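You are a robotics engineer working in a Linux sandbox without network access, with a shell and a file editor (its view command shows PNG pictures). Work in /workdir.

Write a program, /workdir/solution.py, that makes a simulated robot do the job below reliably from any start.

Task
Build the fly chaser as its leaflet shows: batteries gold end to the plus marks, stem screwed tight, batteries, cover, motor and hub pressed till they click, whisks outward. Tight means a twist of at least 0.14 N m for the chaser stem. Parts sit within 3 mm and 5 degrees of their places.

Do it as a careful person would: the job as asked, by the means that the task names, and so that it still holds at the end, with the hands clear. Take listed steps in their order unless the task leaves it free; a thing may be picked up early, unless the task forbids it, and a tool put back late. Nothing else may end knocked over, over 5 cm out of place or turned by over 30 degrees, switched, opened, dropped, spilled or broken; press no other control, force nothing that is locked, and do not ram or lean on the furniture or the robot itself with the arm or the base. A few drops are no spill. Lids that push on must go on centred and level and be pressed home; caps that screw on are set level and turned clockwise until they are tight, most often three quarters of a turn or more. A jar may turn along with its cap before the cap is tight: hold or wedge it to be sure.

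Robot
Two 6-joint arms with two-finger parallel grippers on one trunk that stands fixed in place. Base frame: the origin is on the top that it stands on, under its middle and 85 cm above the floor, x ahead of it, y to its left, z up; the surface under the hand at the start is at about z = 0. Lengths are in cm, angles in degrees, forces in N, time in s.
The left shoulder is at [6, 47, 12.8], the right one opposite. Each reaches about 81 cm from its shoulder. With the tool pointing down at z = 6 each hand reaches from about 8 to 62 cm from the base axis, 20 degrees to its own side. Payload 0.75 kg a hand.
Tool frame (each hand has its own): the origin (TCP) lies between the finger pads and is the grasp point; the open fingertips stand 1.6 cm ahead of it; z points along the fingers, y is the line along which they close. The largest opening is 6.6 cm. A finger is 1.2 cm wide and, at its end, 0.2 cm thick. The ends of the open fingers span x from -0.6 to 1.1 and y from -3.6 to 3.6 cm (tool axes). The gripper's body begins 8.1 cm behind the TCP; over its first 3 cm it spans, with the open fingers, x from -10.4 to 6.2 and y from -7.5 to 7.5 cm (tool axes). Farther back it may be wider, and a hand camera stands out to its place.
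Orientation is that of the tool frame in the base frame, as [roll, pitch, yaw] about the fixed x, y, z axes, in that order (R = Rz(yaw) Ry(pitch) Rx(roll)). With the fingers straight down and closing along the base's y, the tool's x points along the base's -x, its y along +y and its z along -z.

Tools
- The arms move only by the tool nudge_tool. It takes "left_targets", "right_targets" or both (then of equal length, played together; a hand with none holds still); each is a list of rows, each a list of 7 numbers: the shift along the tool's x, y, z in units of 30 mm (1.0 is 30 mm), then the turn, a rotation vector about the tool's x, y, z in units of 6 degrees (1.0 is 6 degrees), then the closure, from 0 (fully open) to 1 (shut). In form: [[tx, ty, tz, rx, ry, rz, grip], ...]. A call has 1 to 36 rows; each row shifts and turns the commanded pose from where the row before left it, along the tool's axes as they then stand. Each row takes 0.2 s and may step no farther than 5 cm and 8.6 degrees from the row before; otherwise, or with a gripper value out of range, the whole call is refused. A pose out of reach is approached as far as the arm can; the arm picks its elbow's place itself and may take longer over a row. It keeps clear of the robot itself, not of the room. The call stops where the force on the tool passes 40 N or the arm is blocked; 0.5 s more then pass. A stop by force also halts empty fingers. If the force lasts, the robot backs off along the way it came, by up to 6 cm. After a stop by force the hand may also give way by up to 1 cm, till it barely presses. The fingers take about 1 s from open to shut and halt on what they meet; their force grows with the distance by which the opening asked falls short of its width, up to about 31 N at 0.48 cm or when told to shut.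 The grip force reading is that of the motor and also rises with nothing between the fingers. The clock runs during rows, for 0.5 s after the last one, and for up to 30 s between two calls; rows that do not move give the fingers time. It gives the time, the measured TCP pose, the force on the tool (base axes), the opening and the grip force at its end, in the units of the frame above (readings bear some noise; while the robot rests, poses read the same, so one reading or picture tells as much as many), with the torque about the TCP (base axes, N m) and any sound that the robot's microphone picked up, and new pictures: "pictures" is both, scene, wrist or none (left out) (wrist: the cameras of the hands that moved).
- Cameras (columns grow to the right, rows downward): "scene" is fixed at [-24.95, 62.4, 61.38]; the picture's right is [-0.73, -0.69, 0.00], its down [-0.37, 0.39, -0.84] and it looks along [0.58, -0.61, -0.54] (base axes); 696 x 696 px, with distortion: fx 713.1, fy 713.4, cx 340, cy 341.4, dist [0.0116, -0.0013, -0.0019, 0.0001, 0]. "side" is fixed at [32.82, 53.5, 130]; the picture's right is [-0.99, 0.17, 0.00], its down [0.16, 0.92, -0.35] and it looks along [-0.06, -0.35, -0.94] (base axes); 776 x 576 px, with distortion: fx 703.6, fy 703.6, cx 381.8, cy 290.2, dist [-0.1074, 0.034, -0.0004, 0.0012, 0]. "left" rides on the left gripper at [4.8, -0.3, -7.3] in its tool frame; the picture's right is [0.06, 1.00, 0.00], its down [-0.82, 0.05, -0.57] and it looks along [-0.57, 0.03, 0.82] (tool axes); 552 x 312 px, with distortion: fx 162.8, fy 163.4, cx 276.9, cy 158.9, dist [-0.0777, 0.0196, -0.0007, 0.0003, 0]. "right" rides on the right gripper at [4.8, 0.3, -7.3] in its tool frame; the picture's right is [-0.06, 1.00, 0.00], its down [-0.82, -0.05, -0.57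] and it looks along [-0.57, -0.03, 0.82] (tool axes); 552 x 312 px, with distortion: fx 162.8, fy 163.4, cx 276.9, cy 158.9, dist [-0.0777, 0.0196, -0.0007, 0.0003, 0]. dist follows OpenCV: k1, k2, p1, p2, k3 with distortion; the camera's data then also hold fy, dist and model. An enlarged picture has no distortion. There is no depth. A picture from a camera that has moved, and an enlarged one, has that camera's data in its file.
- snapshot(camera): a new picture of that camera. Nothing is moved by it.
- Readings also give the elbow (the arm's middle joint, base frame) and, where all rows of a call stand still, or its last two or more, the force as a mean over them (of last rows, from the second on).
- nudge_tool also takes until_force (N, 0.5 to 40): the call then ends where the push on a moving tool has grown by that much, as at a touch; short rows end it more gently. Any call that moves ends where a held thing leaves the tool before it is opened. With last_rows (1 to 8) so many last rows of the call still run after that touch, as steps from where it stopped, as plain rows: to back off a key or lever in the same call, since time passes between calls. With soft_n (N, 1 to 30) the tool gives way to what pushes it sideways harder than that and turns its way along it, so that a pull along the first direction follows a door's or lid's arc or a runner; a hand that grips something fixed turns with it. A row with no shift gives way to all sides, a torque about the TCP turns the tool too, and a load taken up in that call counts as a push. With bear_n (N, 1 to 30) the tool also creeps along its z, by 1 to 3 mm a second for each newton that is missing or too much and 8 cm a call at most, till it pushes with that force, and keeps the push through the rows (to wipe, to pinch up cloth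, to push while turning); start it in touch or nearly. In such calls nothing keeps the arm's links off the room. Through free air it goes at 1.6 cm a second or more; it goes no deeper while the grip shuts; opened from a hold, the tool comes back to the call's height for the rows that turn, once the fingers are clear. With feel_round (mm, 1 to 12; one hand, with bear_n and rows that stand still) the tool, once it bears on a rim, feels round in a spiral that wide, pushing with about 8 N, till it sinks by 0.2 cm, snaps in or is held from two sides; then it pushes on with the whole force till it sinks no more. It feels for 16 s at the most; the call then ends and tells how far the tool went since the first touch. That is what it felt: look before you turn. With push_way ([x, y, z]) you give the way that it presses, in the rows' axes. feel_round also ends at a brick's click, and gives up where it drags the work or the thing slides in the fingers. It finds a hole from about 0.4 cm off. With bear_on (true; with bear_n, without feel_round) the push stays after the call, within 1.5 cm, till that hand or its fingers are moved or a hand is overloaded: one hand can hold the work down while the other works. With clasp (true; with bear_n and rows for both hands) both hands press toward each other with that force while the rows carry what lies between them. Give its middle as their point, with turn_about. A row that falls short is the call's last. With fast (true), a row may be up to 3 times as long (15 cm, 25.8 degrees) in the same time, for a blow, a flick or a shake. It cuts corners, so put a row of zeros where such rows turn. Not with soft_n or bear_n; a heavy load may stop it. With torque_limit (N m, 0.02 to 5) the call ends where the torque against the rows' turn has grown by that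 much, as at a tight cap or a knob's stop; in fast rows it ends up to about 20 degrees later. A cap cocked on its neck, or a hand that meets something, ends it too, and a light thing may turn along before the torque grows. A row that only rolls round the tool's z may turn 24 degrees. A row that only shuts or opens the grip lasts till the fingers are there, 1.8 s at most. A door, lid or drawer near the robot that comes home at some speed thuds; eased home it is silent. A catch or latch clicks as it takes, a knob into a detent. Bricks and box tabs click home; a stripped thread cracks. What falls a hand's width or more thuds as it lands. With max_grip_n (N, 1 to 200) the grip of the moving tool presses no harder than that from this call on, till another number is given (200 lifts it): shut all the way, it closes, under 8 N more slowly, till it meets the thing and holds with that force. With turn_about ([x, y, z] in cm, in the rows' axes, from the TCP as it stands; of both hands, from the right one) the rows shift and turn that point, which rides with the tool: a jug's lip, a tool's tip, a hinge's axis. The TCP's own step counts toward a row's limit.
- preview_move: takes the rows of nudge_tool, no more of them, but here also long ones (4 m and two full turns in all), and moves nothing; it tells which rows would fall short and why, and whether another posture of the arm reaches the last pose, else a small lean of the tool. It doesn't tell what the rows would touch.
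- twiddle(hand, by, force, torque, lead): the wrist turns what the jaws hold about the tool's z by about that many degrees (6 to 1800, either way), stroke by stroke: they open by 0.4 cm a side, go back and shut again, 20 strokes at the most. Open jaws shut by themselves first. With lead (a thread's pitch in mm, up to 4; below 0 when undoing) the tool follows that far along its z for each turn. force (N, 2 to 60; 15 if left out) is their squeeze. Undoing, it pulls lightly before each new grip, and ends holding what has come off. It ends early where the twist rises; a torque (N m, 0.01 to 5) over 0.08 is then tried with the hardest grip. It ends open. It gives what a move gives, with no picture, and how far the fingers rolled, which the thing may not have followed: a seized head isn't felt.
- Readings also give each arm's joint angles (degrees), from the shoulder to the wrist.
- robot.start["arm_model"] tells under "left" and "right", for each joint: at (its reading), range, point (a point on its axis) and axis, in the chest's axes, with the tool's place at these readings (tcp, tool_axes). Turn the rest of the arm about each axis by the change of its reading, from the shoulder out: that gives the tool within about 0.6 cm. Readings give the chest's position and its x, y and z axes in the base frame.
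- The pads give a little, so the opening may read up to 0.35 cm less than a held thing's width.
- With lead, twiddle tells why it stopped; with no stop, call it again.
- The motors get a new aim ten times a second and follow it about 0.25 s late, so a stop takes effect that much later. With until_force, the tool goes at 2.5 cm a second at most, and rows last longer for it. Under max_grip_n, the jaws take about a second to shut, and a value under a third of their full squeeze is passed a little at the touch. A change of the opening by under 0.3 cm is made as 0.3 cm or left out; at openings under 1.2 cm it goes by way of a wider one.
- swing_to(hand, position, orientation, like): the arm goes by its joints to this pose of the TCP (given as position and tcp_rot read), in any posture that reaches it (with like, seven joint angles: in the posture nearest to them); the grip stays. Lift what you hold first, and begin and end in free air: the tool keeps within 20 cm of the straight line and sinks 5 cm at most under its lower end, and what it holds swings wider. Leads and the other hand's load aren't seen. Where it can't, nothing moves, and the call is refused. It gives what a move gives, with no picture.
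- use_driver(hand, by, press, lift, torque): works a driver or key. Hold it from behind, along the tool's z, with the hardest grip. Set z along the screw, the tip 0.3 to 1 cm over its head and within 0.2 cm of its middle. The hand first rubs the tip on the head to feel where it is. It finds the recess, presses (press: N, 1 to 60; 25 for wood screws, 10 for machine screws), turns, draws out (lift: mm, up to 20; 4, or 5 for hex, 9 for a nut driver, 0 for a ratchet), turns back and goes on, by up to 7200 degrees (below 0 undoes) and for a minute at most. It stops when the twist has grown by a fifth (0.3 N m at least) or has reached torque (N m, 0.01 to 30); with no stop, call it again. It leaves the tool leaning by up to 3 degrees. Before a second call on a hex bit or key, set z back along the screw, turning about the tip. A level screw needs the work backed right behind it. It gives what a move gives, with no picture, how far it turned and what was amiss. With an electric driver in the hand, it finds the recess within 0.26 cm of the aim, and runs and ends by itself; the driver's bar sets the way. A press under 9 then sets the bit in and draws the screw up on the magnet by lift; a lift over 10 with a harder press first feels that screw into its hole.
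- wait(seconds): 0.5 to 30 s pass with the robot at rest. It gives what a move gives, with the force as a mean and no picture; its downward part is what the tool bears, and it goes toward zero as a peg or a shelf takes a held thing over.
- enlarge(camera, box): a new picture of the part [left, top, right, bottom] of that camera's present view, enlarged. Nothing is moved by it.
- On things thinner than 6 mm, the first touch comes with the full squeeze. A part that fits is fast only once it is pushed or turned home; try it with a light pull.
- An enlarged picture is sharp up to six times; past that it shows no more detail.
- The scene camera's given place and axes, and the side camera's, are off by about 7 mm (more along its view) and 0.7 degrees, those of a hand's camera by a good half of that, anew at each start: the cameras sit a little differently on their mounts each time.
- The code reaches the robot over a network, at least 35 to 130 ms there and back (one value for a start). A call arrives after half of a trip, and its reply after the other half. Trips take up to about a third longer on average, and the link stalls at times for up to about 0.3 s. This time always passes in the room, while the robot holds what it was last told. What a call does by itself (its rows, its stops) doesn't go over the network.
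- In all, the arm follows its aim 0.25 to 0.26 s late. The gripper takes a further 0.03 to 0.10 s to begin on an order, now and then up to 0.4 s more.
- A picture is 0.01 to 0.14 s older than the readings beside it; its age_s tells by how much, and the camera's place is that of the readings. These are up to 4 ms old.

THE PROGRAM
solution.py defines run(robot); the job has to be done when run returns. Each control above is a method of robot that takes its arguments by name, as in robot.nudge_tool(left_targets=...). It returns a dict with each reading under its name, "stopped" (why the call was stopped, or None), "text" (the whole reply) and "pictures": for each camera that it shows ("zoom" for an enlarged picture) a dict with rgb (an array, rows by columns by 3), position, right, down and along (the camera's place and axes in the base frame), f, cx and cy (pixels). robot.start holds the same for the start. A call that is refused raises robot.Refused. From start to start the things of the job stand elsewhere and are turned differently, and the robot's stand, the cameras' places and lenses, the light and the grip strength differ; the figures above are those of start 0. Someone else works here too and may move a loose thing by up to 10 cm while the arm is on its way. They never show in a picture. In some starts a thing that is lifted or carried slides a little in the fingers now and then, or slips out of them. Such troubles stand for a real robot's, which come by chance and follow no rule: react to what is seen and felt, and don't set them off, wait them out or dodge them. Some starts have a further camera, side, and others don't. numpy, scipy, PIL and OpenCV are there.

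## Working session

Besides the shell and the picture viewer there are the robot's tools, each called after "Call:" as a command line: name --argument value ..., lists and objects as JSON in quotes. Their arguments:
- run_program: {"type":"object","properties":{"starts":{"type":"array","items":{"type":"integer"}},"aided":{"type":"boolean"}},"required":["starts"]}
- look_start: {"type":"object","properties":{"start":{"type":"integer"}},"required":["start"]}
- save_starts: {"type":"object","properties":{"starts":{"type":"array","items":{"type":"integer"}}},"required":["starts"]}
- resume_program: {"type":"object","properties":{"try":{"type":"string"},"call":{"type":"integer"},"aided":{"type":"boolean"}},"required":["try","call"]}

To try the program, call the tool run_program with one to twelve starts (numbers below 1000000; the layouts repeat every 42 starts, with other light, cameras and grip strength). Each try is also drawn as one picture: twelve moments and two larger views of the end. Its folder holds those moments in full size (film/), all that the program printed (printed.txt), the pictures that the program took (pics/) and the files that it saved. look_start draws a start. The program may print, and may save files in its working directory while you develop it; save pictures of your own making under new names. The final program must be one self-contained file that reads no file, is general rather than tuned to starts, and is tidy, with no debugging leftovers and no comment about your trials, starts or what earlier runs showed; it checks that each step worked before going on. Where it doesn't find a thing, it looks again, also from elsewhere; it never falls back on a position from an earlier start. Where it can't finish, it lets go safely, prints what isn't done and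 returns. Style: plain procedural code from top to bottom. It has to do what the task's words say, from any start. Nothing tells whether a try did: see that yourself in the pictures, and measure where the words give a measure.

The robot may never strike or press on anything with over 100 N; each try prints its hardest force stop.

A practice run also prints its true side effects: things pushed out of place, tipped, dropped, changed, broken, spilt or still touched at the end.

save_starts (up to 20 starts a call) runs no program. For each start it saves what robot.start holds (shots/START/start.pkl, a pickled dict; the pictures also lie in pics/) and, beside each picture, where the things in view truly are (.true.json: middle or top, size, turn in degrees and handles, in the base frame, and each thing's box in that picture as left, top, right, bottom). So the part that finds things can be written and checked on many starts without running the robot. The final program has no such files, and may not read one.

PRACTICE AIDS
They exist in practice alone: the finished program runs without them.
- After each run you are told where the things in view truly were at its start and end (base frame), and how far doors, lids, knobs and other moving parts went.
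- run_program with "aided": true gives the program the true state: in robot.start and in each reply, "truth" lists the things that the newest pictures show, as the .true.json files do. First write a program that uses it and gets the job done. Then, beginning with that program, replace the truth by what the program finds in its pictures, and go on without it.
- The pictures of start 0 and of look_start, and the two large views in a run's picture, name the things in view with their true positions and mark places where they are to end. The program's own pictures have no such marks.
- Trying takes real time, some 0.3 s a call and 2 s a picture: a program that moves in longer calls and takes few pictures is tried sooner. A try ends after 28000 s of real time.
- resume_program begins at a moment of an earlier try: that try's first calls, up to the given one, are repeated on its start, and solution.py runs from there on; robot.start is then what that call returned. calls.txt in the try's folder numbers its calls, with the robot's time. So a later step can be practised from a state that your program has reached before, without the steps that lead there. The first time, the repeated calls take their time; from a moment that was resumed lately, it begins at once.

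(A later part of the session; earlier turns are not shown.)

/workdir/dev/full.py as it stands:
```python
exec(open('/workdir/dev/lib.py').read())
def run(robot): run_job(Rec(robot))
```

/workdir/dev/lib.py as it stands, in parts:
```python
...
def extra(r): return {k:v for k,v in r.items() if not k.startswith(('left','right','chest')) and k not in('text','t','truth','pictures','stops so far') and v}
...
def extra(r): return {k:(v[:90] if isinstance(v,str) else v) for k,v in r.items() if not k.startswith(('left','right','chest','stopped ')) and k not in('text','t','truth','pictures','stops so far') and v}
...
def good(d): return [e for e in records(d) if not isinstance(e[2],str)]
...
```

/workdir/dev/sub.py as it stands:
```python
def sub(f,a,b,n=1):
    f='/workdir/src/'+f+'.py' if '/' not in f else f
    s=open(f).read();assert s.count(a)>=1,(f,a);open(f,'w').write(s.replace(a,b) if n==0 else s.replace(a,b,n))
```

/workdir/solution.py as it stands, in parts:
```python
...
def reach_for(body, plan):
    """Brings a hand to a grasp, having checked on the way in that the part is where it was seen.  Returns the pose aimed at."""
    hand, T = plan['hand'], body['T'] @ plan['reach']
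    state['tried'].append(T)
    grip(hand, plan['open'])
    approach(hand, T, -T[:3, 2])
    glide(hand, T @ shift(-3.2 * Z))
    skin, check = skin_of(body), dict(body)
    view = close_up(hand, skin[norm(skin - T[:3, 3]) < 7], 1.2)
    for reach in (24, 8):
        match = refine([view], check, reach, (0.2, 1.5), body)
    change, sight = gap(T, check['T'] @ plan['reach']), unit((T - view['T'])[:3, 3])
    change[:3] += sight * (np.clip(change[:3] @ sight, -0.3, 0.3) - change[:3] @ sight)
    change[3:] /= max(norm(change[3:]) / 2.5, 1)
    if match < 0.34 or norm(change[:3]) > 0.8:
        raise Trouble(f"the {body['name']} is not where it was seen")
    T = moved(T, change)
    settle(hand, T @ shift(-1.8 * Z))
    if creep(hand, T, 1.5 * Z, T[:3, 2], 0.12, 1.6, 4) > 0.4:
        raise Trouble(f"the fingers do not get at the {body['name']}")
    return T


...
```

View /workdir/runs/066_start5501/film.png

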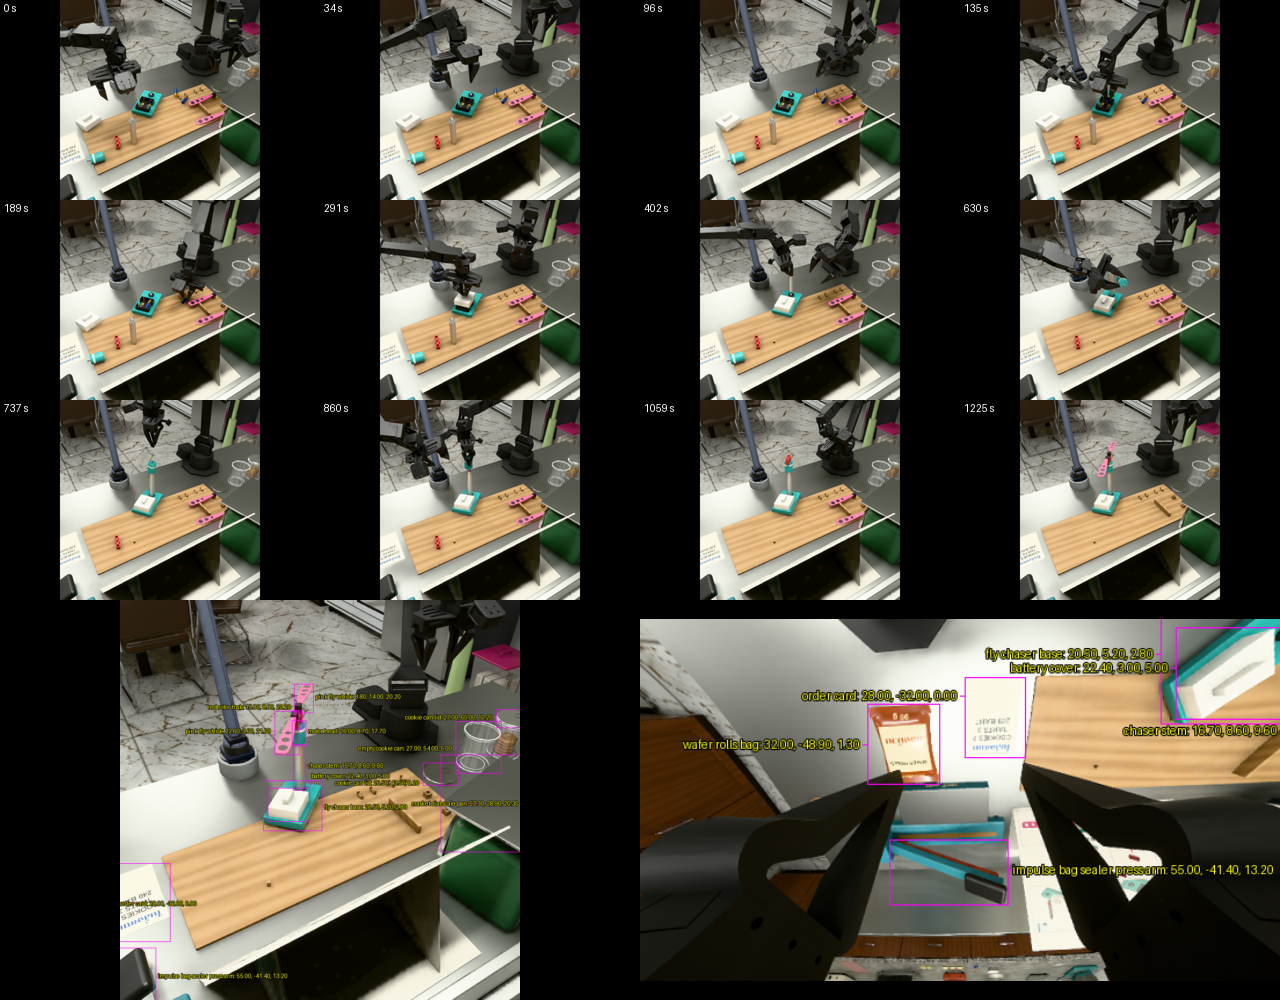

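```bash
cd /workdir; awk '$1>=288 && $1<=470' runs/065_start33/log.txt | cut -c1-230; echo ------; awk '$1>=298 && $1<=400' runs/065_start36/log.txt | cut -c1-230; grep found runs/065_start36/log.txt | head -1; echo ------; awk '$1>=247 && $1<=320' runs/065_start37/log.txt | cut -c1-230
```

```text
288 lying 0.55
288 battery  m0.55 d[-0.36 -0.   -0.01] yaw 0 tilt 10/6
288   by base 0.69 [ 0.02  0.08 -0.02  0.76  0.21 -0.23]
288 misfit [ 0.02 -0.04  0.05] 0.96
288 HOME battery [([36.5, 13.5, 4.1], -171.0, 169), ([37.0, 10.4, 4.1], -171.0, 6)]
297 lying 0.73
297 cover    m0.73 d[-0.3  -0.09 -0.13] yaw -179 tilt 1/0
297 misfit [ 8.02 20.25 -2.15] 76.71
297 plan left direct 6.39 [0.8  0.   4.06] [-0.04 -0.58 -0.82] 1.32 1.8 
305 hover 0.17 117 [-0.74  0.04  0.06 -1.61 -1.18  0.08]
305 TROUBLE the cover is not where it was seen
315 chaser 0.73 [ 0.05 -0.1  -0.11  0.03  0.26  0.21]
325 lying 0.17
325 misfit [ 8.13 20.12 -2.04] 76.5
325 TROUBLE the cover is not where it should be
336 chaser 0.63 [-0.04  0.01  0.01 -0.15 -0.31 -0.06]
380 found whisk[32. 27.  2.]0.75 whisk[20. 26.  1.]0.83 motor[ 39. -22.   2.]0.84 hub[ 30. -19.   2.]0.77 stem[38. -9.  7.]0.61 cover[26. -9.  3.]0.78
387 lying 0.81
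387 cover    m0.81 d[-0.41 -0.14 -0.08] yaw 179 tilt 0/0
387   by board 0.92 [ 0.14 -0.16  0.36  0.01 -0.   -0.02]
387 misfit [13.16 18.99 -2.05] 76.29
387 plan left direct 3.37 [-0.    0.    4.26] [-0.02 -0.21 -0.98] 1.32 1.8 
395 hover 0.66 138 [-0.03  0.09 -0.07 -0.37 -0.94  0.41]
409 creep 177:-3,-4/0 186:-3,3/2 191:-7,12/3 192:-11,27/2 192:-2,14/4 192:-7,25/4 192:-6,26/4 191:-6,8/7 191:-1,-2/8 190:0,-2/8 189:3,-8/8 189:2,-4/8 [ 0.02 -0.42 -1.84]
409 TROUBLE the fingers do not get at the cover
419 chaser 0.71 [-0.03  0.03 -0.01 -0.49  0.32  0.1 ]
428 lying 0.71
428 cover    m0.71 d[-0.35 -0.12 -0.02] yaw 179 tilt 0/0
428   by board 0.98 [ 0.05  0.    0.03 -0.    0.   -0.03]
428 misfit [13.11 19.   -2.2 ] 76.09
428 plan left direct 12.92 [0.8  0.   4.06] [-0.05 -0.59 -0.81] 1.32 1.8 
436 hover 0.78 116 [-0.14  0.07 -0.07 -0.14 -0.29  0.21]
446 creep 183:-12,19/0 165:-8,8/0 143:-1,-8/0 124:4,-6/1 102:14,-4/1 79:7,-5/1 57:1,-5/1 38:-9,1/1 31:-1,24/0 [ 0.    0.04 -0.1 ]
447 shut 1.29 32.6
451 held 0.61 [ 0.06  0.03 -0.03 -0.34 -0.75 -0.39]
451 carry left direct 4.35
457 held 0.7 [-0.01  0.    0.   -0.85  0.35 -0.14]
460 cmp 0.7 0.0 held [-0.01  0.    0.02  0.15  0.5   0.04] on [0. 0. 0. 0. 0. 0.]
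466 cmp 0.73 0.73 held [ 0.   -0.01 -0.03  0.63 -0.69  0.16] on [-0.07  0.07  0.05  0.35  0.08 -0.35]
------
298 lying 0.75
298 battery  m0.75 d[ 0.26 -0.14  0.13] yaw -0 tilt 10/12
298   by base 0.62 [ 0.02 -0.02 -0.02  0.07 -0.33 -0.13]
298 misfit [-0.04  0.03  0.1 ] 1.08
298 HOME battery [([31.8, 11.2, 4.2], -80.0, 12), ([28.6, 10.6, 4.1], -80.0, 34)]
307 lying 0.39
307 misfit [ 33.9  -15.78  -2.44] 82.11
307 TROUBLE the cover is not where it should be
317 chaser 0.68 [-0.04 -0.03 -0.04  0.2  -0.18  0.08]
362 found whisk[32. 27.  3.]0.73 whisk[39. 19.  2.]0.85 motor[39. -4.  3.]0.79 hub[ 32. -25.   2.]0.72 stem[ 38. -10.   8.]0.56 cover[ 12. -26.   2.]0.60
369 lying 0.54
369 cover    m0.54 d[0.02 0.16 0.2 ] yaw -1 tilt 1/0
369 misfit [ 32.79 -24.15  -2.58] 86.34
369 plan right direct 6.84 [0.48 0.   4.3 ] [-0.57 -0.13 -0.81] 1.32 1.8 
374 hover 0.51 144 [-0.12 -0.05 -0.14 -0.53 -0.12 -0.02]
384 creep 179:-7,-5/0 163:-1,-10/0 135:-2,-5/0 120:-1,-1/0 98:2,1/0 74:2,-5/0 52:6,0/0 28:3,-4/-1 13:5,1/0 [ 0.02  0.02 -0.02]
385 shut 1.29 32.8
389 held 0.56 [ 0.21  0.07 -0.08 -1.77  3.38 -0.17]
389 carry right direct 3.01
394 held 0.73 [-0.16 -0.07 -0.1   1.81 -4.94  0.43]
397 cmp 0.73 0.67 held [ 0.01 -0.01  0.01  0.47  0.1   0.04] on [ 0.08  0.11  0.11 -0.25  0.68 -0.09]
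103 found whisk[32. 27.  3.]0.73 whisk[39. 19.  2.]0.85 battery[30. 36.  2.]0.84 battery[27. 23.  2.]0.74 motor[39. -4.  3.]0.79 hub[ 32. -25.   2.]0.72 cover[ 20. -25.   3.]0.59 stem[ 38. -10.   8.]0.56
------
247 lying 0.69
247 battery  m0.69 d[-0.01 -0.12  0.1 ] yaw 0 tilt 13/7
247   by board 0.85 [ 0.07  0.   -0.03 -0.02 -0.   -0.  ]
247   by base 0.71 [-0.01 -0.    0.02  0.29 -0.1   0.19]
247 misfit [0.01 0.01 0.03] 0.3
247 HOME battery [([22.3, 13.7, 4.1], 58.0, 7), ([25.0, 12.0, 4.1], 58.0, 11)]
254 lying 0.57
254 cover    m0.57 d[ 0.12 -0.11 -0.05] yaw -180 tilt 0/0
254   by board 0.92 [-0.01  0.04 -0.03  0.01 -0.   -0.02]
254 misfit [-9.08 -8.76 -2.18] 32.12
254 plan left direct 0.63 [-0.2   0.    4.13] [-0.01  0.   -1.  ] 1.32 1.8 
259 hover 0.8 124 [ 0.04  0.01 -0.09 -1.67 -1.16  0.06]
276 creep 181:1,7/0 184:-4,17/2 186:-6,22/3 172:-4,17/4 173:-6,4/3 174:-7,6/5 155:-4,7/5 137:0,-3/5 132:-1,1/6 131:-7,9/7 130:6,-3/5 125:5,0/7 121:3,0/7 121:3,0/7 119:1,5/9 [-0.02  0.08 -1.2 ]
276 TROUBLE the fingers do not get at the cover
286 chaser 0.62 [-0.07  0.03 -0.1   0.13 -0.04 -0.24]
293 lying 0.61
293 cover    m0.61 d[ 0.13 -0.02 -0.09] yaw -180 tilt 0/0
293   by board 0.97 [-0.05 -0.16 -0.16 -0.01 -0.    0.01]
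293 misfit [-8.95 -8.85 -2.1 ] 32.36
293 plan left direct 10.05 [ 0.6  -0.    4.16] [-0.   -0.41 -0.91] 1.32 1.8 
298 hover 0.72 125 [ 0.04 -0.08 -0.    0.5  -1.27  0.15]
308 creep 179:5,8/0 152:-3,4/0 140:-5,5/0 128:-8,16/0 103:-3,2/0 74:5,-6/0 54:-1,-2/0 40:-1,4/0 20:1,6/0 [-0.07  0.05 -0.03]
309 shut 1.29 32.5
313 held 0.58 [ 0.05  0.07 -0.05 -0.88  0.05 -0.21]
313 carry left direct 1.51
319 held 0.63 [-0.01  0.    0.01 -0.75 -0.34 -0.28]
```

```bash
cd /workdir; cat > /tmp/a.py <<'E'
exec(open('/workdir/dev/lib.py').read())
for d,a,b in(('065_start33',392,410),('065_start37',256,277)):
    L=good('/workdir/runs/'+d)
    for k in range(a,b):
        n,kw,r=L[k]
        if 'left_position' in r:
            rows=np.array(kw.get('left_targets',[[0]*7]))
            print(k,n[:6],len(rows),(rows[:,:3].sum(0)*3).round(2),r['left_position'],r['left_joint angles'],r['left_force'],r['left_ft_torque'],extra(r))
    print([(t['name'],t['centre']) for t in L[a+3][2].get('truth',[])][:20])
E
python3 /tmp/a.py | cut -c1-260
```

```text
392 swing_ 1 [0 0 0] [26.45, -8.07, 10.39] [67.0, 43.2, 0.0, 48.3, 7.9, 77.6, -22.9] [-6.4, 14.7, -2.8] [0.12, 0.04, 0.08] {}
393 nudge_ 2 [0.73 0.77 2.15] [26.97, -8.42, 8.63] [66.6, 44.5, 0.0, 49.3, 8.1, 74.7, -23.5] [-0.6, -2.2, 3.6] [0.07, 0.13, 0.07] {}
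394 wait 1 [0 0 0] [26.96, -8.36, 8.42] [66.6, 44.5, 0.0, 49.6, 8.1, 74.5, -23.5] [1.2, -3.1, 2.8] [0.08, 0.14, 0.1] {}
396 nudge_ 2 [-0.35 -0.7   0.17] [26.78, -8.36, 6.76] [67.1, 44.6, 0.0, 52.7, 7.4, 71.1, -22.9] [8.4, -18.1, -0.2] [0.04, 0.08, -0.09] {}
397 nudge_ 1 [-0.66 -0.09 -0.83] [26.65, -8.5, 7.14] [67.3, 44.4, 0.0, 52.4, 7.1, 71.3, -22.5] [0.9, -1.5, -5.9] [-0.06, -0.04, -0.13] {}
398 nudge_ 1 [0.01 0.01 0.2 ] [26.65, -8.54, 7.25] [67.3, 44.3, 0.0, 52.3, 7.1, 71.3, -22.5] [0.7, 1.2, -4.4] [0.06, -0.04, -0.11] {}
399 nudge_ 1 [0.01 0.01 0.2 ] [26.69, -8.62, 7.31] [67.4, 44.3, 0.0, 52.2, 7.1, 71.1, -22.5] [0.2, 1.9, -2.9] [0.1, -0.01, -0.13] {}
400 nudge_ 1 [ 0.08 -0.03  0.21] [26.73, -8.75, 7.35] [67.4, 44.3, 0.0, 52.2, 7.1, 70.8, -22.5] [4.3, -7.9, -1.7] [0.15, 0.0, -0.07] {}
401 nudge_ 1 [ 0.16 -0.05  0.21] [26.64, -8.63, 7.33] [67.4, 44.3, 0.0, 52.2, 7.0, 71.1, -22.3] [1.2, -1.5, -1.7] [-0.06, -0.01, -0.12] {}
402 nudge_ 1 [ 0.09 -0.    0.21] [26.69, -8.73, 7.35] [67.4, 44.3, 0.0, 52.2, 7.0, 70.9, -22.3] [2.1, -4.8, -0.2] [-0.02, -0.02, -0.05] {}
403 nudge_ 1 [ 0.15 -0.03  0.21] [26.68, -8.74, 7.35] [67.4, 44.3, 0.0, 52.2, 7.0, 70.8, -22.2] [4.8, -9.8, 0.9] [0.1, 0.05, -0.09] {}
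404 nudge_ 1 [ 0.15 -0.03  0.21] [26.67, -8.58, 7.3] [67.4, 44.3, 0.0, 52.3, 6.8, 71.3, -22.0] [0.9, -0.4, 1.5] [0.1, 0.08, -0.1] {}
405 nudge_ 1 [ 0.05 -0.02  0.21] [26.62, -8.49, 7.28] [67.5, 44.3, 0.0, 52.2, 6.8, 71.6, -22.0] [-1.8, 5.5, 1.4] [0.03, 0.08, 0.04] {}
406 nudge_ 1 [-0.01 -0.   -0.  ] [26.61, -8.49, 7.27] [67.5, 44.3, 0.0, 52.2, 6.8, 71.6, -22.0] [-2.1, 4.0, 1.2] [0.01, 0.1, 0.06] {}
407 nudge_ 1 [-0.01  0.   -0.  ] [26.58, -8.44, 7.25] [67.5, 44.4, 0.0, 52.2, 6.8, 71.8, -22.0] [-7.0, 16.8, -1.3] [-0.11, 0.02, 0.04] {}
408 nudge_ 1 [-0.05  0.02 -0.  ] [26.59, -8.48, 7.26] [67.5, 44.4, 0.0, 52.2, 6.8, 71.7, -22.0] [-5.2, 14.7, -0.9] [0.07, 0.05, -0.12] {}
409 nudge_ 1 [-0.02  0.01 -0.  ] [26.59, -8.5, 7.26] [67.5, 44.4, 0.0, 52.1, 6.8, 71.7, -22.0] [-5.2, 14.3, 0.1] [0.03, 0.06, -0.15] {}
[('fly chaser base', [33.8, 11.5, 2.9]), ('pink fly whisk', [32.4, 27.5, 2.4]), ('pink fly whisk', [19.9, 26.3, 0.8]), ('chaser battery', [36.5, 13.5, 4.1]), ('chaser battery', [37.0, 10.4, 4.1]), ('battery cover', [26.8, -8.8, 2.8]), ('chaser stem', [38.5, -8
256 swing_ 1 [0 0 0] [26.31, -0.06, 10.09] [67.6, 33.3, 0.0, 65.5, -2.6, 80.8, -23.1] [-5.1, 13.8, -2.5] [-0.09, 0.06, -0.11] {}
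257 nudge_ 2 [ 0.26 -0.31  2.29] [26.25, -0.23, 8.39] [67.9, 34.1, 0.0, 67.4, -2.9, 77.9, -21.8] [0.2, -0.8, 3.1] [0.09, 0.13, -0.11] {}
258 wait 1 [0 0 0] [26.25, -0.19, 8.31] [67.9, 34.1, 0.0, 67.5, -3.0, 77.8, -21.8] [1.0, -1.1, 4.4] [0.09, 0.09, -0.11] {}
260 nudge_ 2 [ 0.19 -0.11  0.47] [26.07, 0.18, 6.42] [67.9, 33.0, 0.0, 73.1, -3.0, 71.7, -22.5] [5.4, -13.9, -1.4] [0.12, 0.09, 0.14] {}
261 nudge_ 1 [-0.48  0.28 -0.83] [26.13, -0.0, 6.8] [67.9, 32.9, 0.0, 72.7, -3.0, 71.8, -22.4] [0.7, -0.1, -5.2] [-0.07, 0.01, -0.09] {}
262 nudge_ 1 [ 0.04 -0.01  0.2 ] [26.17, -0.09, 6.84] [67.9, 32.9, 0.0, 72.6, -3.0, 71.6, -22.3] [2.9, -6.1, -3.0] [0.1, 0.1, -0.06] {}
263 nudge_ 1 [ 0.1  -0.03  0.21] [26.19, -0.14, 6.86] [67.9, 32.8, 0.0, 72.6, -3.0, 71.5, -22.3] [1.9, -4.3, -2.0] [-0.15, -0.02, 0.03] {}
264 nudge_ 1 [ 0.13 -0.05  0.21] [26.17, -0.09, 6.72] [67.9, 32.8, 0.0, 72.9, -3.0, 71.2, -22.3] [7.1, -13.9, 0.2] [0.11, 0.09, -0.05] {}
265 nudge_ 1 [ 0.09 -0.03  0.21] [26.19, 0.03, 6.73] [67.9, 32.8, 0.0, 73.0, -3.2, 71.5, -22.3] [2.2, -3.3, -1.8] [-0.14, 0.0, -0.12] {}
266 nudge_ 1 [ 0.02 -0.04  0.2 ] [26.2, 0.01, 6.74] [67.9, 32.8, 0.0, 73.0, -3.2, 71.4, -22.3] [2.1, -4.6, 0.7] [0.11, 0.11, -0.07] {}
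267 nudge_ 1 [ 0.04 -0.05  0.2 ] [26.17, 0.0, 6.55] [67.9, 32.8, 0.0, 73.3, -3.2, 70.9, -22.3] [4.4, -9.4, 0.6] [0.12, 0.08, -0.09] {}
268 nudge_ 1 [ 0.04 -0.03  0.2 ] [26.13, 0.09, 6.37] [68.0, 32.8, 0.0, 73.7, -3.2, 70.6, -22.3] [5.3, -9.5, 0.6] [0.12, 0.06, -0.09] {}
269 nudge_ 1 [ 0.   -0.01  0.2 ] [26.14, 0.05, 6.32] [68.0, 32.8, 0.0, 73.8, -3.2, 70.3, -22.2] [4.3, -7.9, 1.4] [0.12, 0.1, -0.1] {}
270 nudge_ 1 [ 0.   -0.01  0.2 ] [26.19, -0.02, 6.31] [68.0, 32.8, 0.0, 73.9, -3.3, 70.0, -22.2] [3.2, -6.4, 2.9] [0.11, 0.09, -0.14] {}
271 nudge_ 1 [ 0.05 -0.05  0.2 ] [26.08, 0.09, 6.29] [68.0, 32.8, 0.0, 73.9, -3.1, 70.5, -22.2] [-2.0, 6.0, 0.6] [0.0, -0.11, -0.08] {}
272 nudge_ 1 [-0.02  0.02  0.2 ] [26.08, 0.06, 6.24] [68.0, 32.8, 0.0, 73.9, -3.1, 70.4, -22.2] [-0.6, 3.6, 2.1] [0.13, -0.03, -0.01] {}
273 nudge_ 1 [-0.    0.03 -0.  ] [26.1, 0.06, 6.21] [68.0, 32.9, 0.0, 73.9, -3.1, 70.3, -22.2] [-1.1, 4.2, 1.7] [0.1, -0.03, 0.02] {}
274 nudge_ 1 [-0.    0.02 -0.  ] [26.1, 0.06, 6.2] [68.0, 32.9, 0.0, 73.9, -3.1, 70.3, -22.2] [-1.5, 3.2, 1.8] [0.11, -0.03, -0.01] {}
275 nudge_ 1 [ 0.   -0.01  0.2 ] [26.12, 0.01, 6.19] [68.0, 32.9, 0.0, 73.9, -3.1, 70.2, -22.2] [-1.4, 2.5, 3.9] [0.12, 0.01, 0.03] {}
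276 nudge_ 1 [0.03 0.01 0.  ] [26.16, -0.04, 6.2] [68.0, 32.9, 0.0, 73.9, -3.1, 69.9, -22.2] [0.5, -2.1, 2.9] [0.11, 0.1, 0.03] {}
[('fly chaser base', [25.2, 15.4, 2.9]), ('pink fly whisk', [19.6, 44.6, 0.5]), ('pink fly whisk', [41.6, 47.4, 0.4]), ('chaser battery', [22.3, 13.7, 4.1]), ('chaser battery', [25.0, 12.0, 4.1]), ('battery cover', [26.2, 0.5, 2.8]), ('chaser stem', [37.7, 1.0
```

```bash
cd /workdir; cp -r src /tmp/src_066; cp solution.py dev/sol_066.py; python3 - <<'E'
exec(open('/workdir/dev/sub.py').read())
sub('j_hold',"0.12, 1.6, 4) > 0.4","0.12, 2.2, 4) > 0.4")
print([42*k+l for k,l in zip(range(101,109),(40,21,0,2,5,9,10,12))])
E
cp dev/full.py solution.py; df -h /workdir | tail -1; du -sh runs
```

```text
[4282, 4305, 4326, 4370, 4415, 4461, 4504, 4548]
/dev/vda        252G   14G   68G  17% /
12G	runs
```

Call:
run_program --starts '[4282,4305,4326,4370,4415,4461,4504,4548]' --aided true

```text
start 4282: the program ran to its end; ended at 1266 s after 1136 calls; force stops 1, the hardest at 42 N; side effects: none; picture: runs/067_start4282/film.png
truly, at the start (base frame, cm): fly chaser base middle [22.4, 10.7, 2.8], turned -10.0 degrees; pink fly whisk middle [32.2, 27.4, 2.4], turned -90.0 degrees; pink fly whisk middle [41.1, 21.3, 2.0], turned 91.0 degrees; chaser battery middle [26.7, 36.0, 1.5], turned -78.0 degrees; chaser battery middle [24.6, 22.0, 1.9], turned -90.0 degrees; battery cover middle [28.9, -9.3, 2.8], turned -3.0 degrees; chaser stem middle [37.7, -9.0, 7.5], turned 90.0 degrees; motor head middle [39.4, -22.9, 2.4], turned -166.0 degrees; red rotor hub middle [27.8, -27.3, 1.0], turned 165.0 degrees; small parts board middle [32.2, 6.0, 1.6], turned -90.0 degrees; market dial scale pan middle [56.9, 29.7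, 20.3], slid to 0.0 (shut 0.0, open 1.6); fly chaser leaflet middle [58.8, -4.8, 13.3], turned -90.0 degrees; order card middle [28.0, -32.0, 0.0], turned -90.0 degrees; market dial scale middle [56.6, 29.7, 8.5], turned -84.0 degrees; cookie can lid middle [26.5, 43.5, 0.2], turned 90.0 degrees; label printer print button middle [51.0, 44.5, 7.8], slid to -0.0 (shut 0.0, open 0.2)
truly, at the end (base frame, cm): fly chaser base middle [22.3, 10.8, 2.8], turned -11.0 degrees; pink fly whisk middle [34.9, 10.9, 21.7], turned 6.0 degrees; pink fly whisk middle [17.6, 9.0, 21.1], turned -174.0 degrees; chaser battery middle [19.7, 13.0, 3.9], turned -10.0 degrees; chaser battery middle [19.1, 9.8, 3.9], turned -11.0 degrees; battery cover middle [19.3, 11.4, 4.7], turned 169.0 degrees; chaser stem middle [26.6, 10.0, 10.1], turned -178.0 degrees; motor head middle [26.4, 10.0, 18.2], turned -104.0 degrees; red rotor hub middle [26.3, 10.0, 20.7], turned -174.0 degrees; cookie can lid middle [26.5, 43.5, 0.2], turned 90.0 degrees; order card middle [28.0, -32.0, 0.0], turned -90.0 degrees; empty cookie can middle [27.0, 54.0, 5.0], turned 90.0 degrees; wafer rolls bag middle [32.0, -48.9, 1.3]; cookie can lid middle [27.0, 65.0, 10.2], turned 90.0 degrees; market dial scale pan middle [56.9, 29.7, 20.3], slid to 0.0 (shut 0.0, open 1.6); impulse bag sealer press arm middle [55.0, -41.4, 13.2], turned to -24.0 degrees (shut -24.0, open 0.0)
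truly, parts that move: market dial scale pan slides from 0 (shut) to 16 (open) mm: 0 at the start, 0 to 0 on the way, 0 at the end; label printer print button slides from 0 (shut) to 2 (open) mm: -0 at the start, -0 to -0 on the way, -0 at the end; impulse bag sealer press arm turns from -24 (shut) to 0 (open) degrees: -24 at the start, -24 to -24 on the way, -24 at the end; impulse bag sealer film dial turns from 0 (shut) to 90 (open) degrees: 0 at the start, 0 to 0 on the way, 0 at the end; label printer roll cover turns from 0 (shut) to 100 (open) degrees: -0 at the start, -0 to -0 on the way, -0 at the end
whisk: no free way for the left arm

start 4305: the program ran to its end; ended at 1211 s after 1083 calls; force stops 0; side effects: none; picture: runs/067_start4305/film.png
truly, at the start (base frame, cm): fly chaser base middle [22.3, 16.8, 2.9], turned 123.0 degrees; pink fly whisk middle [31.5, 34.1, 2.4], turned -102.0 degrees; pink fly whisk middle [45.9, 40.4, 1.2], turned -95.0 degrees; chaser battery middle [34.5, 52.5, 0.7], turned -32.0 degrees; chaser battery middle [14.8, 31.3, 0.7], turned 105.0 degrees; battery cover middle [26.0, 1.9, 2.8], turned 81.0 degrees; chaser stem middle [37.7, 1.0, 7.5], turned 90.0 degrees; motor head middle [41.9, -2.7, 2.4], turned 121.0 degrees; red rotor hub middle [29.5, -6.6, 1.6], turned -179.0 degrees; impulse bag sealer film dial middle [49.9, -49.5, 5.6], turned to 0.0 degrees (shut 0.0, open 90.0); wafer rolls bag middle [31.9, -38.9, 1.3]; impulse bag sealer press arm middle [55.0, -31.4, 13.2], turned to -24.0 degrees (shut -24.0, open 0.0); impulse bag sealer middle [50.0, -35.0, 4.3], turned -90.0 degrees; market dial scale pan middle [55.2, 40.2, 20.3], slid to 0.0 (shut 0.0, open 1.6); ribbon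 reel middle [47.0, -65.0, 1.1], turned 90.0 degrees; market dial scale middle [54.8, 40.2, 8.5], turned -94.0 degrees
truly, at the end (base frame, cm): fly chaser base middle [22.2, 16.9, 2.9], turned 123.0 degrees; pink fly whisk middle [17.2, 29.1, 21.4], turned 107.0 degrees; pink fly whisk middle [22.3, 12.5, 21.4], turned -73.0 degrees; chaser battery middle [22.5, 13.5, 4.1], turned 123.0 degrees; chaser battery middle [25.2, 15.3, 4.1], turned 124.0 degrees; battery cover middle [23.9, 14.4, 5.0], turned -58.0 degrees; chaser stem middle [19.8, 20.8, 10.1], turned -61.0 degrees; motor head middle [19.8, 20.8, 18.3], turned -111.0 degrees; red rotor hub middle [19.8, 20.8, 20.7], turned 107.0 degrees; wafer rolls bag middle [31.9, -38.9, 1.3]; market dial scale pan middle [55.3, 40.6, 20.3], slid to -0.0 (shut 0.0, open 1.6); cookie can lid middle [26.5, 53.5, 0.2], turned 90.0 degrees; order card middle [28.0, -22.0, 0.0], turned -90.0 degrees; impulse bag sealer press arm middle [55.0, -31.4, 13.2], turned to -24.0 degrees (shut -24.0, open 0.0); empty cookie can middle [27.0, 64.0, 5.0], turned 90.0 degrees; small parts board middle [32.2, 16.1, 1.6], turned -90.0 degrees
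truly, parts that move: impulse bag sealer film dial turns from 0 (shut) to 90 (open) degrees: 0 at the start, 0 to 0 on the way, 0 at the end; impulse bag sealer press arm turns from -24 (shut) to 0 (open) degrees: -24 at the start, -24 to -24 on the way, -24 at the end; market dial scale pan slides from 0 (shut) to 16 (open) mm: 0 at the start, 0 to 0 on the way, -0 at the end; label printer print button slides from 0 (shut) to 2 (open) mm: -0 at the start, -0 to -0 on the way, -0 at the end; label printer roll cover turns from 0 (shut) to 100 (open) degrees: -0 at the start, -0 to -0 on the way, -0 at the end

start 4326: the program ran to its end; ended at 1418 s after 1313 calls; force stops 0; side effects: none; picture: runs/067_start4326/film.png
truly, at the start (base frame, cm): fly chaser base middle [23.0, -0.1, 2.8], turned -18.0 degrees; pink fly whisk middle [33.4, 30.1, 2.0], turned 146.0 degrees; pink fly whisk middle [40.5, 15.7, 2.3], turned 116.0 degrees; chaser battery middle [23.0, 29.3, 1.5], turned 61.0 degrees; chaser battery middle [48.7, 34.0, 0.7], turned 117.0 degrees; battery cover middle [21.6, -14.0, 2.8], turned -156.0 degrees; chaser stem middle [37.7, -14.0, 7.5], turned 90.0 degrees; motor head middle [46.2, -15.2, 1.6], turned 20.0 degrees; red rotor hub middle [29.5, -22.5, 1.6], turned -155.0 degrees; small parts board middle [32.2, 1.0, 1.6], turned -90.0 degrees; market dial scale pan middle [58.3, 22.7, 20.3], slid to 0.0 (shut 0.0, open 1.6); fly chaser leaflet middle [58.0, -9.5, 13.3], turned -90.0 degrees; market dial scale middle [58.0, 22.7, 8.5], turned -94.0 degrees; cookie can lid middle [26.5, 38.5, 0.2], turned 90.0 degrees; order card middle [28.0, -37.0, 0.0], turned -90.0 degrees; label printer roll cover middle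 [58.3, 42.0, 10.4], turned to -0.0 degrees (shut 0.0, open 100.0)
truly, at the end (base frame, cm): fly chaser base middle [16.7, 2.7, 2.8], turned -20.0 degrees; pink fly whisk middle [29.5, 32.2, 2.0], turned 142.0 degrees; pink fly whisk middle [35.4, 17.3, 2.3], turned 112.0 degrees; chaser battery middle [13.3, 2.3, 3.9], turned -20.0 degrees; chaser battery middle [14.4, 5.3, 3.9], turned -20.0 degrees; battery cover middle [13.8, 3.8, 4.7], turned 160.0 degrees; chaser stem middle [31.1, -13.3, 7.7], turned 85.0 degrees; motor head middle [46.2, -15.2, 1.6], turned 20.0 degrees; red rotor hub middle [21.6, -20.0, 1.6], turned -159.0 degrees; empty cookie can middle [27.1, 49.6, 5.0], turned 88.0 degrees; cookie can lid middle [27.0, 60.0, 10.2], turned 90.0 degrees; cookie can lid middle [25.8, 41.4, 0.2], turned 72.0 degrees; order card middle [28.1, -37.4, 0.0], turned -89.0 degrees; cashew cookie middle [27.0, 60.0, 4.3], turned 90.0 degrees; wafer rolls bag middle [32.0, -53.9, 1.3]; full cookie can middle [27.0, 60.0, 5.0], turned 90.0 degrees
truly, parts that move: market dial scale pan slides from 0 (shut) to 16 (open) mm: 0 at the start, 0 to 0 on the way, 0 at the end; label printer roll cover turns from 0 (shut) to 100 (open) degrees: -0 at the start, -0 to -0 on the way, -0 at the end; label printer print button slides from 0 (shut) to 2 (open) mm: -0 at the start, -0 to -0 on the way, -0 at the end; impulse bag sealer press arm turns from -24 (shut) to 0 (open) degrees: -24 at the start, -24 to -24 on the way, -24 at the end; impulse bag sealer film dial turns from 0 (shut) to 90 (open) degrees: 0 at the start, 0 to 0 on the way, 0 at the end; can seamer lifting lever turns from 0 (shut) to 50 (open) degrees: 0 at the start, 0 to 0 on the way, 0 at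 the end
battery: the battery and the base do not show as they should
cover: the cover is not where it should be
stem: the stem is not where it should be
stem: the fingers do not get at the stem
stem: the fingers do not get at the stem
stem: the fingers do not get at the stem
stem: the fingers do not get at the stem
stem: the stem is not in sight
stem: the stem is not in sight
stem: the fingers do not get at the stem
stem: the fingers do not get at the stem
stem: the fingers do not get at the stem
stem: the fingers do not get at the stem
stem: the fingers missed the stem
stem: the fingers missed the stem
stem: the fingers missed the stem
stem: no grasp brings the stem to its place
Giving up: the stem is not home. Not fitted: stem, motor, hub, whisk, whisk.

start 4370: the program ran to its end; ended at 1539 s after 1396 calls; force stops 0; side effects: none; picture: runs/067_start4370/film.png
truly, at the start (base frame, cm): fly chaser base middle [25.8, 20.7, 2.9], turned -24.0 degrees; pink fly whisk middle [31.5, 37.4, 2.4], turned -89.0 degrees; pink fly whisk middle [38.0, 37.5, 2.4], turned -89.0 degrees; chaser battery middle [22.8, 46.2, 1.5], turned 43.0 degrees; chaser battery middle [22.0, 39.7, 1.5], turned -120.0 degrees; battery cover middle [26.2, 0.4, 2.8], turned -89.0 degrees; chaser stem middle [37.7, 1.2, 7.5], turned 91.0 degrees; motor head middle [43.6, 10.3, 2.4], turned -117.0 degrees; red rotor hub middle [29.4, -7.0, 1.6], turned 36.0 degrees; impulse bag sealer film dial middle [49.9, -49.5, 5.6], turned to 0.0 degrees (shut 0.0, open 90.0); wafer rolls bag middle [31.9, -38.9, 1.3]; impulse bag sealer press arm middle [55.0, -31.4, 13.2], turned to -24.0 degrees (shut -24.0, open 0.0); impulse bag sealer middle [50.0, -35.0, 4.3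], turned -90.0 degrees; ribbon reel middle [47.0, -65.0, 1.1], turned 90.0 degrees; market dial scale pan middle [56.8, 38.8, 20.3], slid to 0.0 (shut 0.0, open 1.6); order card middle [28.0, -22.0, 0.0], turned -90.0 degrees
truly, at the end (base frame, cm): fly chaser base middle [25.3, 21.2, 2.9], turned -22.0 degrees; pink fly whisk middle [34.8, 12.7, 21.5], turned -53.0 degrees; pink fly whisk middle [24.3, 26.5, 21.3], turned 127.0 degrees; chaser battery middle [21.9, 20.8, 4.1], turned -21.0 degrees; chaser battery middle [23.1, 23.8, 4.1], turned -22.0 degrees; battery cover middle [22.5, 22.3, 5.0], turned -22.0 degrees; chaser stem middle [29.6, 19.5, 10.1], turned 107.0 degrees; motor head middle [29.6, 19.5, 18.3], turned -144.0 degrees; red rotor hub middle [29.5, 19.5, 20.7], turned 127.0 degrees; wafer rolls bag middle [31.9, -38.9, 1.3]; cookie can lid middle [26.5, 53.5, 0.2], turned 90.0 degrees; order card middle [28.0, -22.0, 0.0], turned -90.0 degrees; market dial scale pan middle [56.8, 38.8, 20.3], slid to 0.0 (shut 0.0, open 1.6); impulse bag sealer press arm middle [55.0, -31.4, 13.2], turned to -24.0 degrees (shut -24.0, open 0.0); small parts board middle [31.4, 16.4, 1.6], turned -88.0 degrees; empty cookie can middle [27.0, 64.0, 5.0], turned 90.0 degrees
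truly, parts that move: impulse bag sealer film dial turns from 0 (shut) to 90 (open) degrees: 0 at the start, 0 to 0 on the way, 0 at the end; impulse bag sealer press arm turns from -24 (shut) to 0 (open) degrees: -24 at the start, -24 to -24 on the way, -24 at the end; market dial scale pan slides from 0 (shut) to 16 (open) mm: 0 at the start, 0 to 0 on the way, 0 at the end; label printer print button slides from 0 (shut) to 2 (open) mm: -0 at the start, -0 to -0 on the way, -0 at the end; label printer roll cover turns from 0 (shut) to 100 (open) degrees: -0 at the start, -0 to -0 on the way, -0 at the end
battery: the fingers missed the battery
battery: the fingers do not get at the battery
battery: the fingers missed the battery
battery: the fingers missed the battery
battery: the fingers do not get at the battery
battery: the fingers missed the battery
cover: the cover is not where it should be
motor: the motor does not show in the fingers
whisk: the whisk is not where it should be

start 4415: the program ran to its end; ended at 1158 s after 1048 calls; force stops 0; side effects: none; picture: runs/067_start4415/film.png
truly, at the start (base frame, cm): fly chaser base middle [30.4, 18.5, 2.9], turned -132.0 degrees; pink fly whisk middle [32.2, 37.3, 2.4], turned -90.0 degrees; pink fly whisk middle [38.7, 37.3, 2.4], turned -90.0 degrees; chaser battery middle [48.2, 46.4, 0.7], turned -73.0 degrees; chaser battery middle [21.5, 34.2, 1.5], turned -157.0 degrees; battery cover middle [25.6, -2.7, 2.8], turned 2.0 degrees; chaser stem middle [37.7, 1.0, 7.5], turned 90.0 degrees; motor head middle [38.8, -5.0, 2.4], turned 166.0 degrees; red rotor hub middle [23.2, -13.7, 1.6], turned 149.0 degrees; impulse bag sealer film dial middle [49.9, -49.5, 5.6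], turned to 0.0 degrees (shut 0.0, open 90.0); wafer rolls bag middle [31.9, -38.9, 1.3]; impulse bag sealer press arm middle [55.0, -31.4, 13.2], turned to -24.0 degrees (shut -24.0, open 0.0); impulse bag sealer middle [50.0, -35.0, 4.3], turned -90.0 degrees; ribbon reel middle [47.0, -65.0, 1.1], turned 90.0 degrees; cookie can lid middle [26.5, 53.5, 0.2], turned 90.0 degrees; market dial scale pan middle [59.0, 37.0, 20.3], slid to 0.0 (shut 0.0, open 1.6)
truly, at the end (base frame, cm): fly chaser base middle [29.7, 18.3, 2.9], turned -135.0 degrees; pink fly whisk middle [28.7, 6.5, 21.3], turned -75.0 degrees; pink fly whisk middle [24.2, 23.3, 21.5], turned 105.0 degrees; chaser battery middle [32.9, 19.3, 4.1], turned -134.0 degrees; chaser battery middle [30.7, 21.5, 4.1], turned -135.0 degrees; battery cover middle [31.8, 20.4, 5.0], turned -135.0 degrees; chaser stem middle [26.4, 15.0, 10.1], turned 94.0 degrees; motor head middle [26.4, 15.0, 18.3], turned -104.0 degrees; red rotor hub middle [26.4, 14.9, 20.7], turned 105.0 degrees; wafer rolls bag middle [31.9, -38.9, 1.3]; cookie can lid middle [26.5, 53.5, 0.2], turned 90.0 degrees; order card middle [28.0, -22.0, 0.0], turned -90.0 degrees; impulse bag sealer press arm middle [55.0, -31.4, 13.2], turned to -24.0 degrees (shut -24.0, open 0.0); market dial scale pan middle [59.0, 37.0, 20.3], slid to 0.0 (shut 0.0, open 1.6); empty cookie can middle [27.0, 64.0, 5.0], turned 90.0 degrees; small parts board middle [32.2, 16.0, 1.6], turned -90.0 degrees
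truly, parts that move: impulse bag sealer film dial turns from 0 (shut) to 90 (open) degrees: 0 at the start, 0 to 0 on the way, 0 at the end; impulse bag sealer press arm turns from -24 (shut) to 0 (open) degrees: -24 at the start, -24 to -24 on the way, -24 at the end; market dial scale pan slides from 0 (shut) to 16 (open) mm: 0 at the start, 0 to 0 on the way, 0 at the end; label printer print button slides from 0 (shut) to 2 (open) mm: -0 at the start, -0 to -0 on the way, -0 at the end; label printer roll cover turns from 0 (shut) to 100 (open) degrees: -0 at the start, -0 to -0 on the way, -0 at the end
cover: the cover is not where it should be

start 4461: the program ran to its end; ended at 1396 s after 1269 calls; force stops 0; side effects: none; picture: runs/067_start4461/film.png
truly, at the start (base frame, cm): fly chaser base middle [22.2, 8.1, 2.9], turned -61.0 degrees; pink fly whisk middle [32.7, 27.2, 2.4], turned -90.0 degrees; pink fly whisk middle [44.3, 27.9, 1.8], turned -118.0 degrees; chaser battery middle [19.7, 37.8, 0.7], turned 71.0 degrees; chaser battery middle [36.9, 31.3, 1.5], turned 104.0 degrees; battery cover middle [23.6, -9.1, 2.8], turned 150.0 degrees; chaser stem middle [38.5, -9.1, 7.5], turned 90.0 degrees; motor head middle [40.5, -18.9, 2.4], turned -180.0 degrees; red rotor hub middle [34.5, -20.4, 1.6], turned -19.0 degrees; market dial scale pan middle [57.0, 27.2, 20.3], slid to 0.0 (shut 0.0, open 1.6); small parts board middle [32.9, 5.9, 1.6], turned -90.0 degrees; fly chaser leaflet middle [57.3, -4.4, 13.3], turned -89.0 degrees; market dial scale middle [56.7, 27.2, 8.5], turned -89.0 degrees; label printer print button middle [51.0, 44.5, 7.8], slid to -0.0 (shut 0.0, open 0.2); cookie can lid middle [26.5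, 43.5, 0.2], turned 90.0 degrees; order card middle [28.0, -32.0, 0.0], turned -90.0 degrees
truly, at the end (base frame, cm): fly chaser base middle [22.2, 8.4, 2.9], turned -60.0 degrees; pink fly whisk middle [22.2, -4.1, 21.3], turned -105.0 degrees; pink fly whisk middle [26.6, 12.7, 21.6], turned 75.0 degrees; chaser battery middle [22.1, 11.8, 4.1], turned -60.0 degrees; chaser battery middle [19.3, 10.2, 4.1], turned -60.0 degrees; battery cover middle [20.7, 11.0, 5.0], turned -60.0 degrees; chaser stem middle [24.5, 4.4, 10.1], turned -164.0 degrees; motor head middle [24.5, 4.4, 18.3], turned -126.0 degrees; red rotor hub middle [24.5, 4.3, 20.7], turned 75.0 degrees; cookie can lid middle [26.5, 43.5, 0.2], turned 90.0 degrees; order card middle [28.0, -32.0, 0.0], turned -90.0 degrees; empty cookie can middle [27.0, 54.0, 5.0], turned 90.0 degrees; wafer rolls bag middle [32.0, -48.9, 1.3]; cookie can lid middle [27.0, 65.0, 10.2], turned 90.0 degrees; label printer print button middle [51.0, 44.5, 7.8], slid to -0.0 (shut 0.0, open 0.2); impulse bag sealer press arm middle [55.0, -41.4, 13.2], turned to -24.0 degrees (shut -24.0, open 0.0)
truly, parts that move: market dial scale pan slides from 0 (shut) to 16 (open) mm: 0 at the start, 0 to 0 on the way, -0 at the end; label printer print button slides from 0 (shut) to 2 (open) mm: -0 at the start, -0 to -0 on the way, -0 at the end; impulse bag sealer press arm turns from -24 (shut) to 0 (open) degrees: -24 at the start, -24 to -24 on the way, -24 at the end; impulse bag sealer film dial turns from 0 (shut) to 90 (open) degrees: 0 at the start, 0 to 0 on the way, 0 at the end; label printer roll cover turns from 0 (shut) to 100 (open) degrees: -0 at the start, -0 to -0 on the way, -0 at the end
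battery: the battery slipped out of the fingers
battery: the battery is not where it was seen
battery: the battery is not where it should be
whisk: the whisk has slid in the fingers
whisk: the whisk has slid in the fingers
whisk: there is no place to lay the whisk down
whisk: the whisk does not show in the fingers
whisk: no free way for the right arm

start 4504: the program ran to its end; ended at 1139 s after 1014 calls; force stops 0; side effects: none; picture: runs/067_start4504/film.png
truly, at the start (base frame, cm): fly chaser base middle [28.2, 4.3, 2.9], turned -71.0 degrees; pink fly whisk middle [42.4, 23.7, 1.2], turned -105.0 degrees; pink fly whisk middle [30.1, 26.6, 2.4], turned -76.0 degrees; chaser battery middle [22.0, 34.4, 1.5], turned -77.0 degrees; chaser battery middle [12.0, 33.5, 0.7], turned -86.0 degrees; battery cover middle [15.1, -11.5, 2.7], turned 56.0 degrees; chaser stem middle [32.7, -9.0, 7.5], turned 90.0 degrees; motor head middle [35.3, -18.0, 2.4], turned -136.0 degrees; red rotor hub middle [18.7, -24.6, 1.6], turned -47.0 degrees; small parts board middle [27.2, 6.0, 1.6], turned -90.0 degrees; fly chaser leaflet middle [53.5, -2.4, 13.3], turned -89.0 degrees; market dial scale pan middle [58.4, 29.7, 20.3], slid to -0.0 (shut 0.0, open 1.6); label printer print button middle [46.0, 44.5, 7.8], slid to -0.0 (shut 0.0, open 0.2); order card middle [23.0, -32.0, 0.0], turned -90.0 degrees; market dial scale middle [58.0, 29.7, 8.5], turned -95.0 degrees; cookie can lid middle [21.5, 43.5, 0.2], turned 90.0 degrees
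truly, at the end (base frame, cm): fly chaser base middle [28.1, 4.2, 2.9], turned -71.0 degrees; pink fly whisk middle [31.3, 8.3, 21.5], turned 79.0 degrees; pink fly whisk middle [27.9, -8.7, 21.4], turned -101.0 degrees; chaser battery middle [25.6, 6.5, 4.1], turned -71.0 degrees; chaser battery middle [28.7, 7.5, 4.1], turned -72.0 degrees; battery cover middle [27.1, 7.0, 5.0], turned -71.0 degrees; chaser stem middle [29.6, -0.2, 10.1], turned -177.0 degrees; motor head middle [29.6, -0.2, 18.3], turned -164.0 degrees; red rotor hub middle [29.6, -0.2, 20.7], turned 79.0 degrees; impulse bag sealer press arm middle [50.0, -41.4, 13.2], turned to -24.0 degrees (shut -24.0, open 0.0); order card middle [23.0, -32.0, 0.0], turned -90.0 degrees; cookie can lid middle [21.5, 43.5, 0.2], turned 90.0 degrees; wafer rolls bag middle [27.0, -48.9, 1.3]; empty cookie can middle [22.0, 54.0, 5.0], turned 90.0 degrees; label printer print button middle [46.0, 44.5, 7.8], slid to -0.0 (shut 0.0, open 0.2); cookie can lid middle [22.0, 65.0, 10.2], turned 90.0 degrees
truly, parts that move: market dial scale pan slides from 0 (shut) to 16 (open) mm: -0 at the start, -0 to -0 on the way, -0 at the end; label printer print button slides from 0 (shut) to 2 (open) mm: -0 at the start, -0 to -0 on the way, -0 at the end; label printer roll cover turns from 0 (shut) to 100 (open) degrees: -0 at the start, -0 to -0 on the way, -0 at the end; impulse bag sealer press arm turns from -24 (shut) to 0 (open) degrees: -24 at the start, -24 to -24 on the way, -24 at the end; impulse bag sealer film dial turns from 0 (shut) to 90 (open) degrees: 0 at the start, 0 to 0 on the way, 0 at the end
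whisk: no free way for the right arm

start 4548: the program ran to its end; ended at 1168 s after 1045 calls; force stops 0; side effects: none; picture: runs/067_start4548/film.png
truly, at the start (base frame, cm): fly chaser base middle [35.2, -4.1, 2.9], turned -173.0 degrees; pink fly whisk middle [35.8, 17.4, 2.0], turned -154.0 degrees; pink fly whisk middle [41.1, 30.7, 1.2], turned 175.0 degrees; chaser battery middle [32.8, 8.7, 1.5], turned 169.0 degrees; chaser battery middle [14.8, 16.9, 0.7], turned -61.0 degrees; battery cover middle [20.4, -18.3, 2.7], turned 24.0 degrees; chaser stem middle [37.7, -19.0, 7.5], turned 90.0 degrees; motor head middle [46.6, -26.7, 1.6], turned 13.0 degrees; red rotor hub middle [31.7, -30.0, 1.6], turned -110.0 degrees; small parts board middle [32.2, -4.0, 1.6], turned -90.0 degrees; market dial scale pan middle [61.6, 17.8, 20.3], slid to 0.0 (shut 0.0, open 1.6); fly chaser leaflet middle [58.0, -14.5, 13.3], turned -90.0 degrees; market dial scale middle [61.3, 17.8, 8.5], turned -89.0 degrees; label printer print button middle [51.0, 34.5, 7.8], slid to -0.0 (shut 0.0, open 0.2); cookie can lid middle [26.5, 33.5, 0.2], turned 90.0 degrees; order card middle [28.0, -42.0, 0.0], turned -90.0 degrees
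truly, at the end (base frame, cm): fly chaser base middle [35.1, -4.2, 2.9], turned -173.0 degrees; pink fly whisk middle [31.1, -13.5, 21.3], turned -86.0 degrees; pink fly whisk middle [29.8, 3.8, 21.5], turned 94.0 degrees; chaser battery middle [37.8, -2.3, 4.1], turned -173.0 degrees; chaser battery middle [38.2, -5.4, 4.1], turned -174.0 degrees; battery cover middle [38.0, -3.8, 5.0], turned 7.0 degrees; chaser stem middle [30.5, -4.8, 10.1], turned -10.0 degrees; motor head middle [30.5, -4.8, 18.3], turned 148.0 degrees; red rotor hub middle [30.5, -4.9, 20.7], turned 94.0 degrees; cookie can lid middle [27.0, 55.0, 10.2], turned 90.0 degrees; empty cookie can middle [27.0, 44.0, 5.0], turned 90.0 degrees; cookie can lid middle [26.5, 33.5, 0.2], turned 90.0 degrees; order card middle [28.0, -42.0, 0.0], turned -90.0 degrees; cashew cookie middle [27.0, 55.0, 4.3], turned 90.0 degrees; full cookie can middle [27.0, 55.0, 5.0], turned 90.0 degrees; cashew cookie middle [27.0, 55.0, 3.4], turned 90.0 degrees
truly, parts that move: market dial scale pan slides from 0 (shut) to 16 (open) mm: 0 at the start, 0 to 0 on the way, 0 at the end; label printer print button slides from 0 (shut) to 2 (open) mm: -0 at the start, -0 to -0 on the way, -0 at the end; label printer roll cover turns from 0 (shut) to 100 (open) degrees: -0 at the start, -0 to -0 on the way, -0 at the end; can seamer lifting lever turns from 0 (shut) to 50 (open) degrees: 0 at the start, 0 to 0 on the way, 0 at the end; impulse bag sealer press arm turns from -24 (shut) to 0 (open) degrees: -24 at the start, -24 to -24 on the way, -24 at the end
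```

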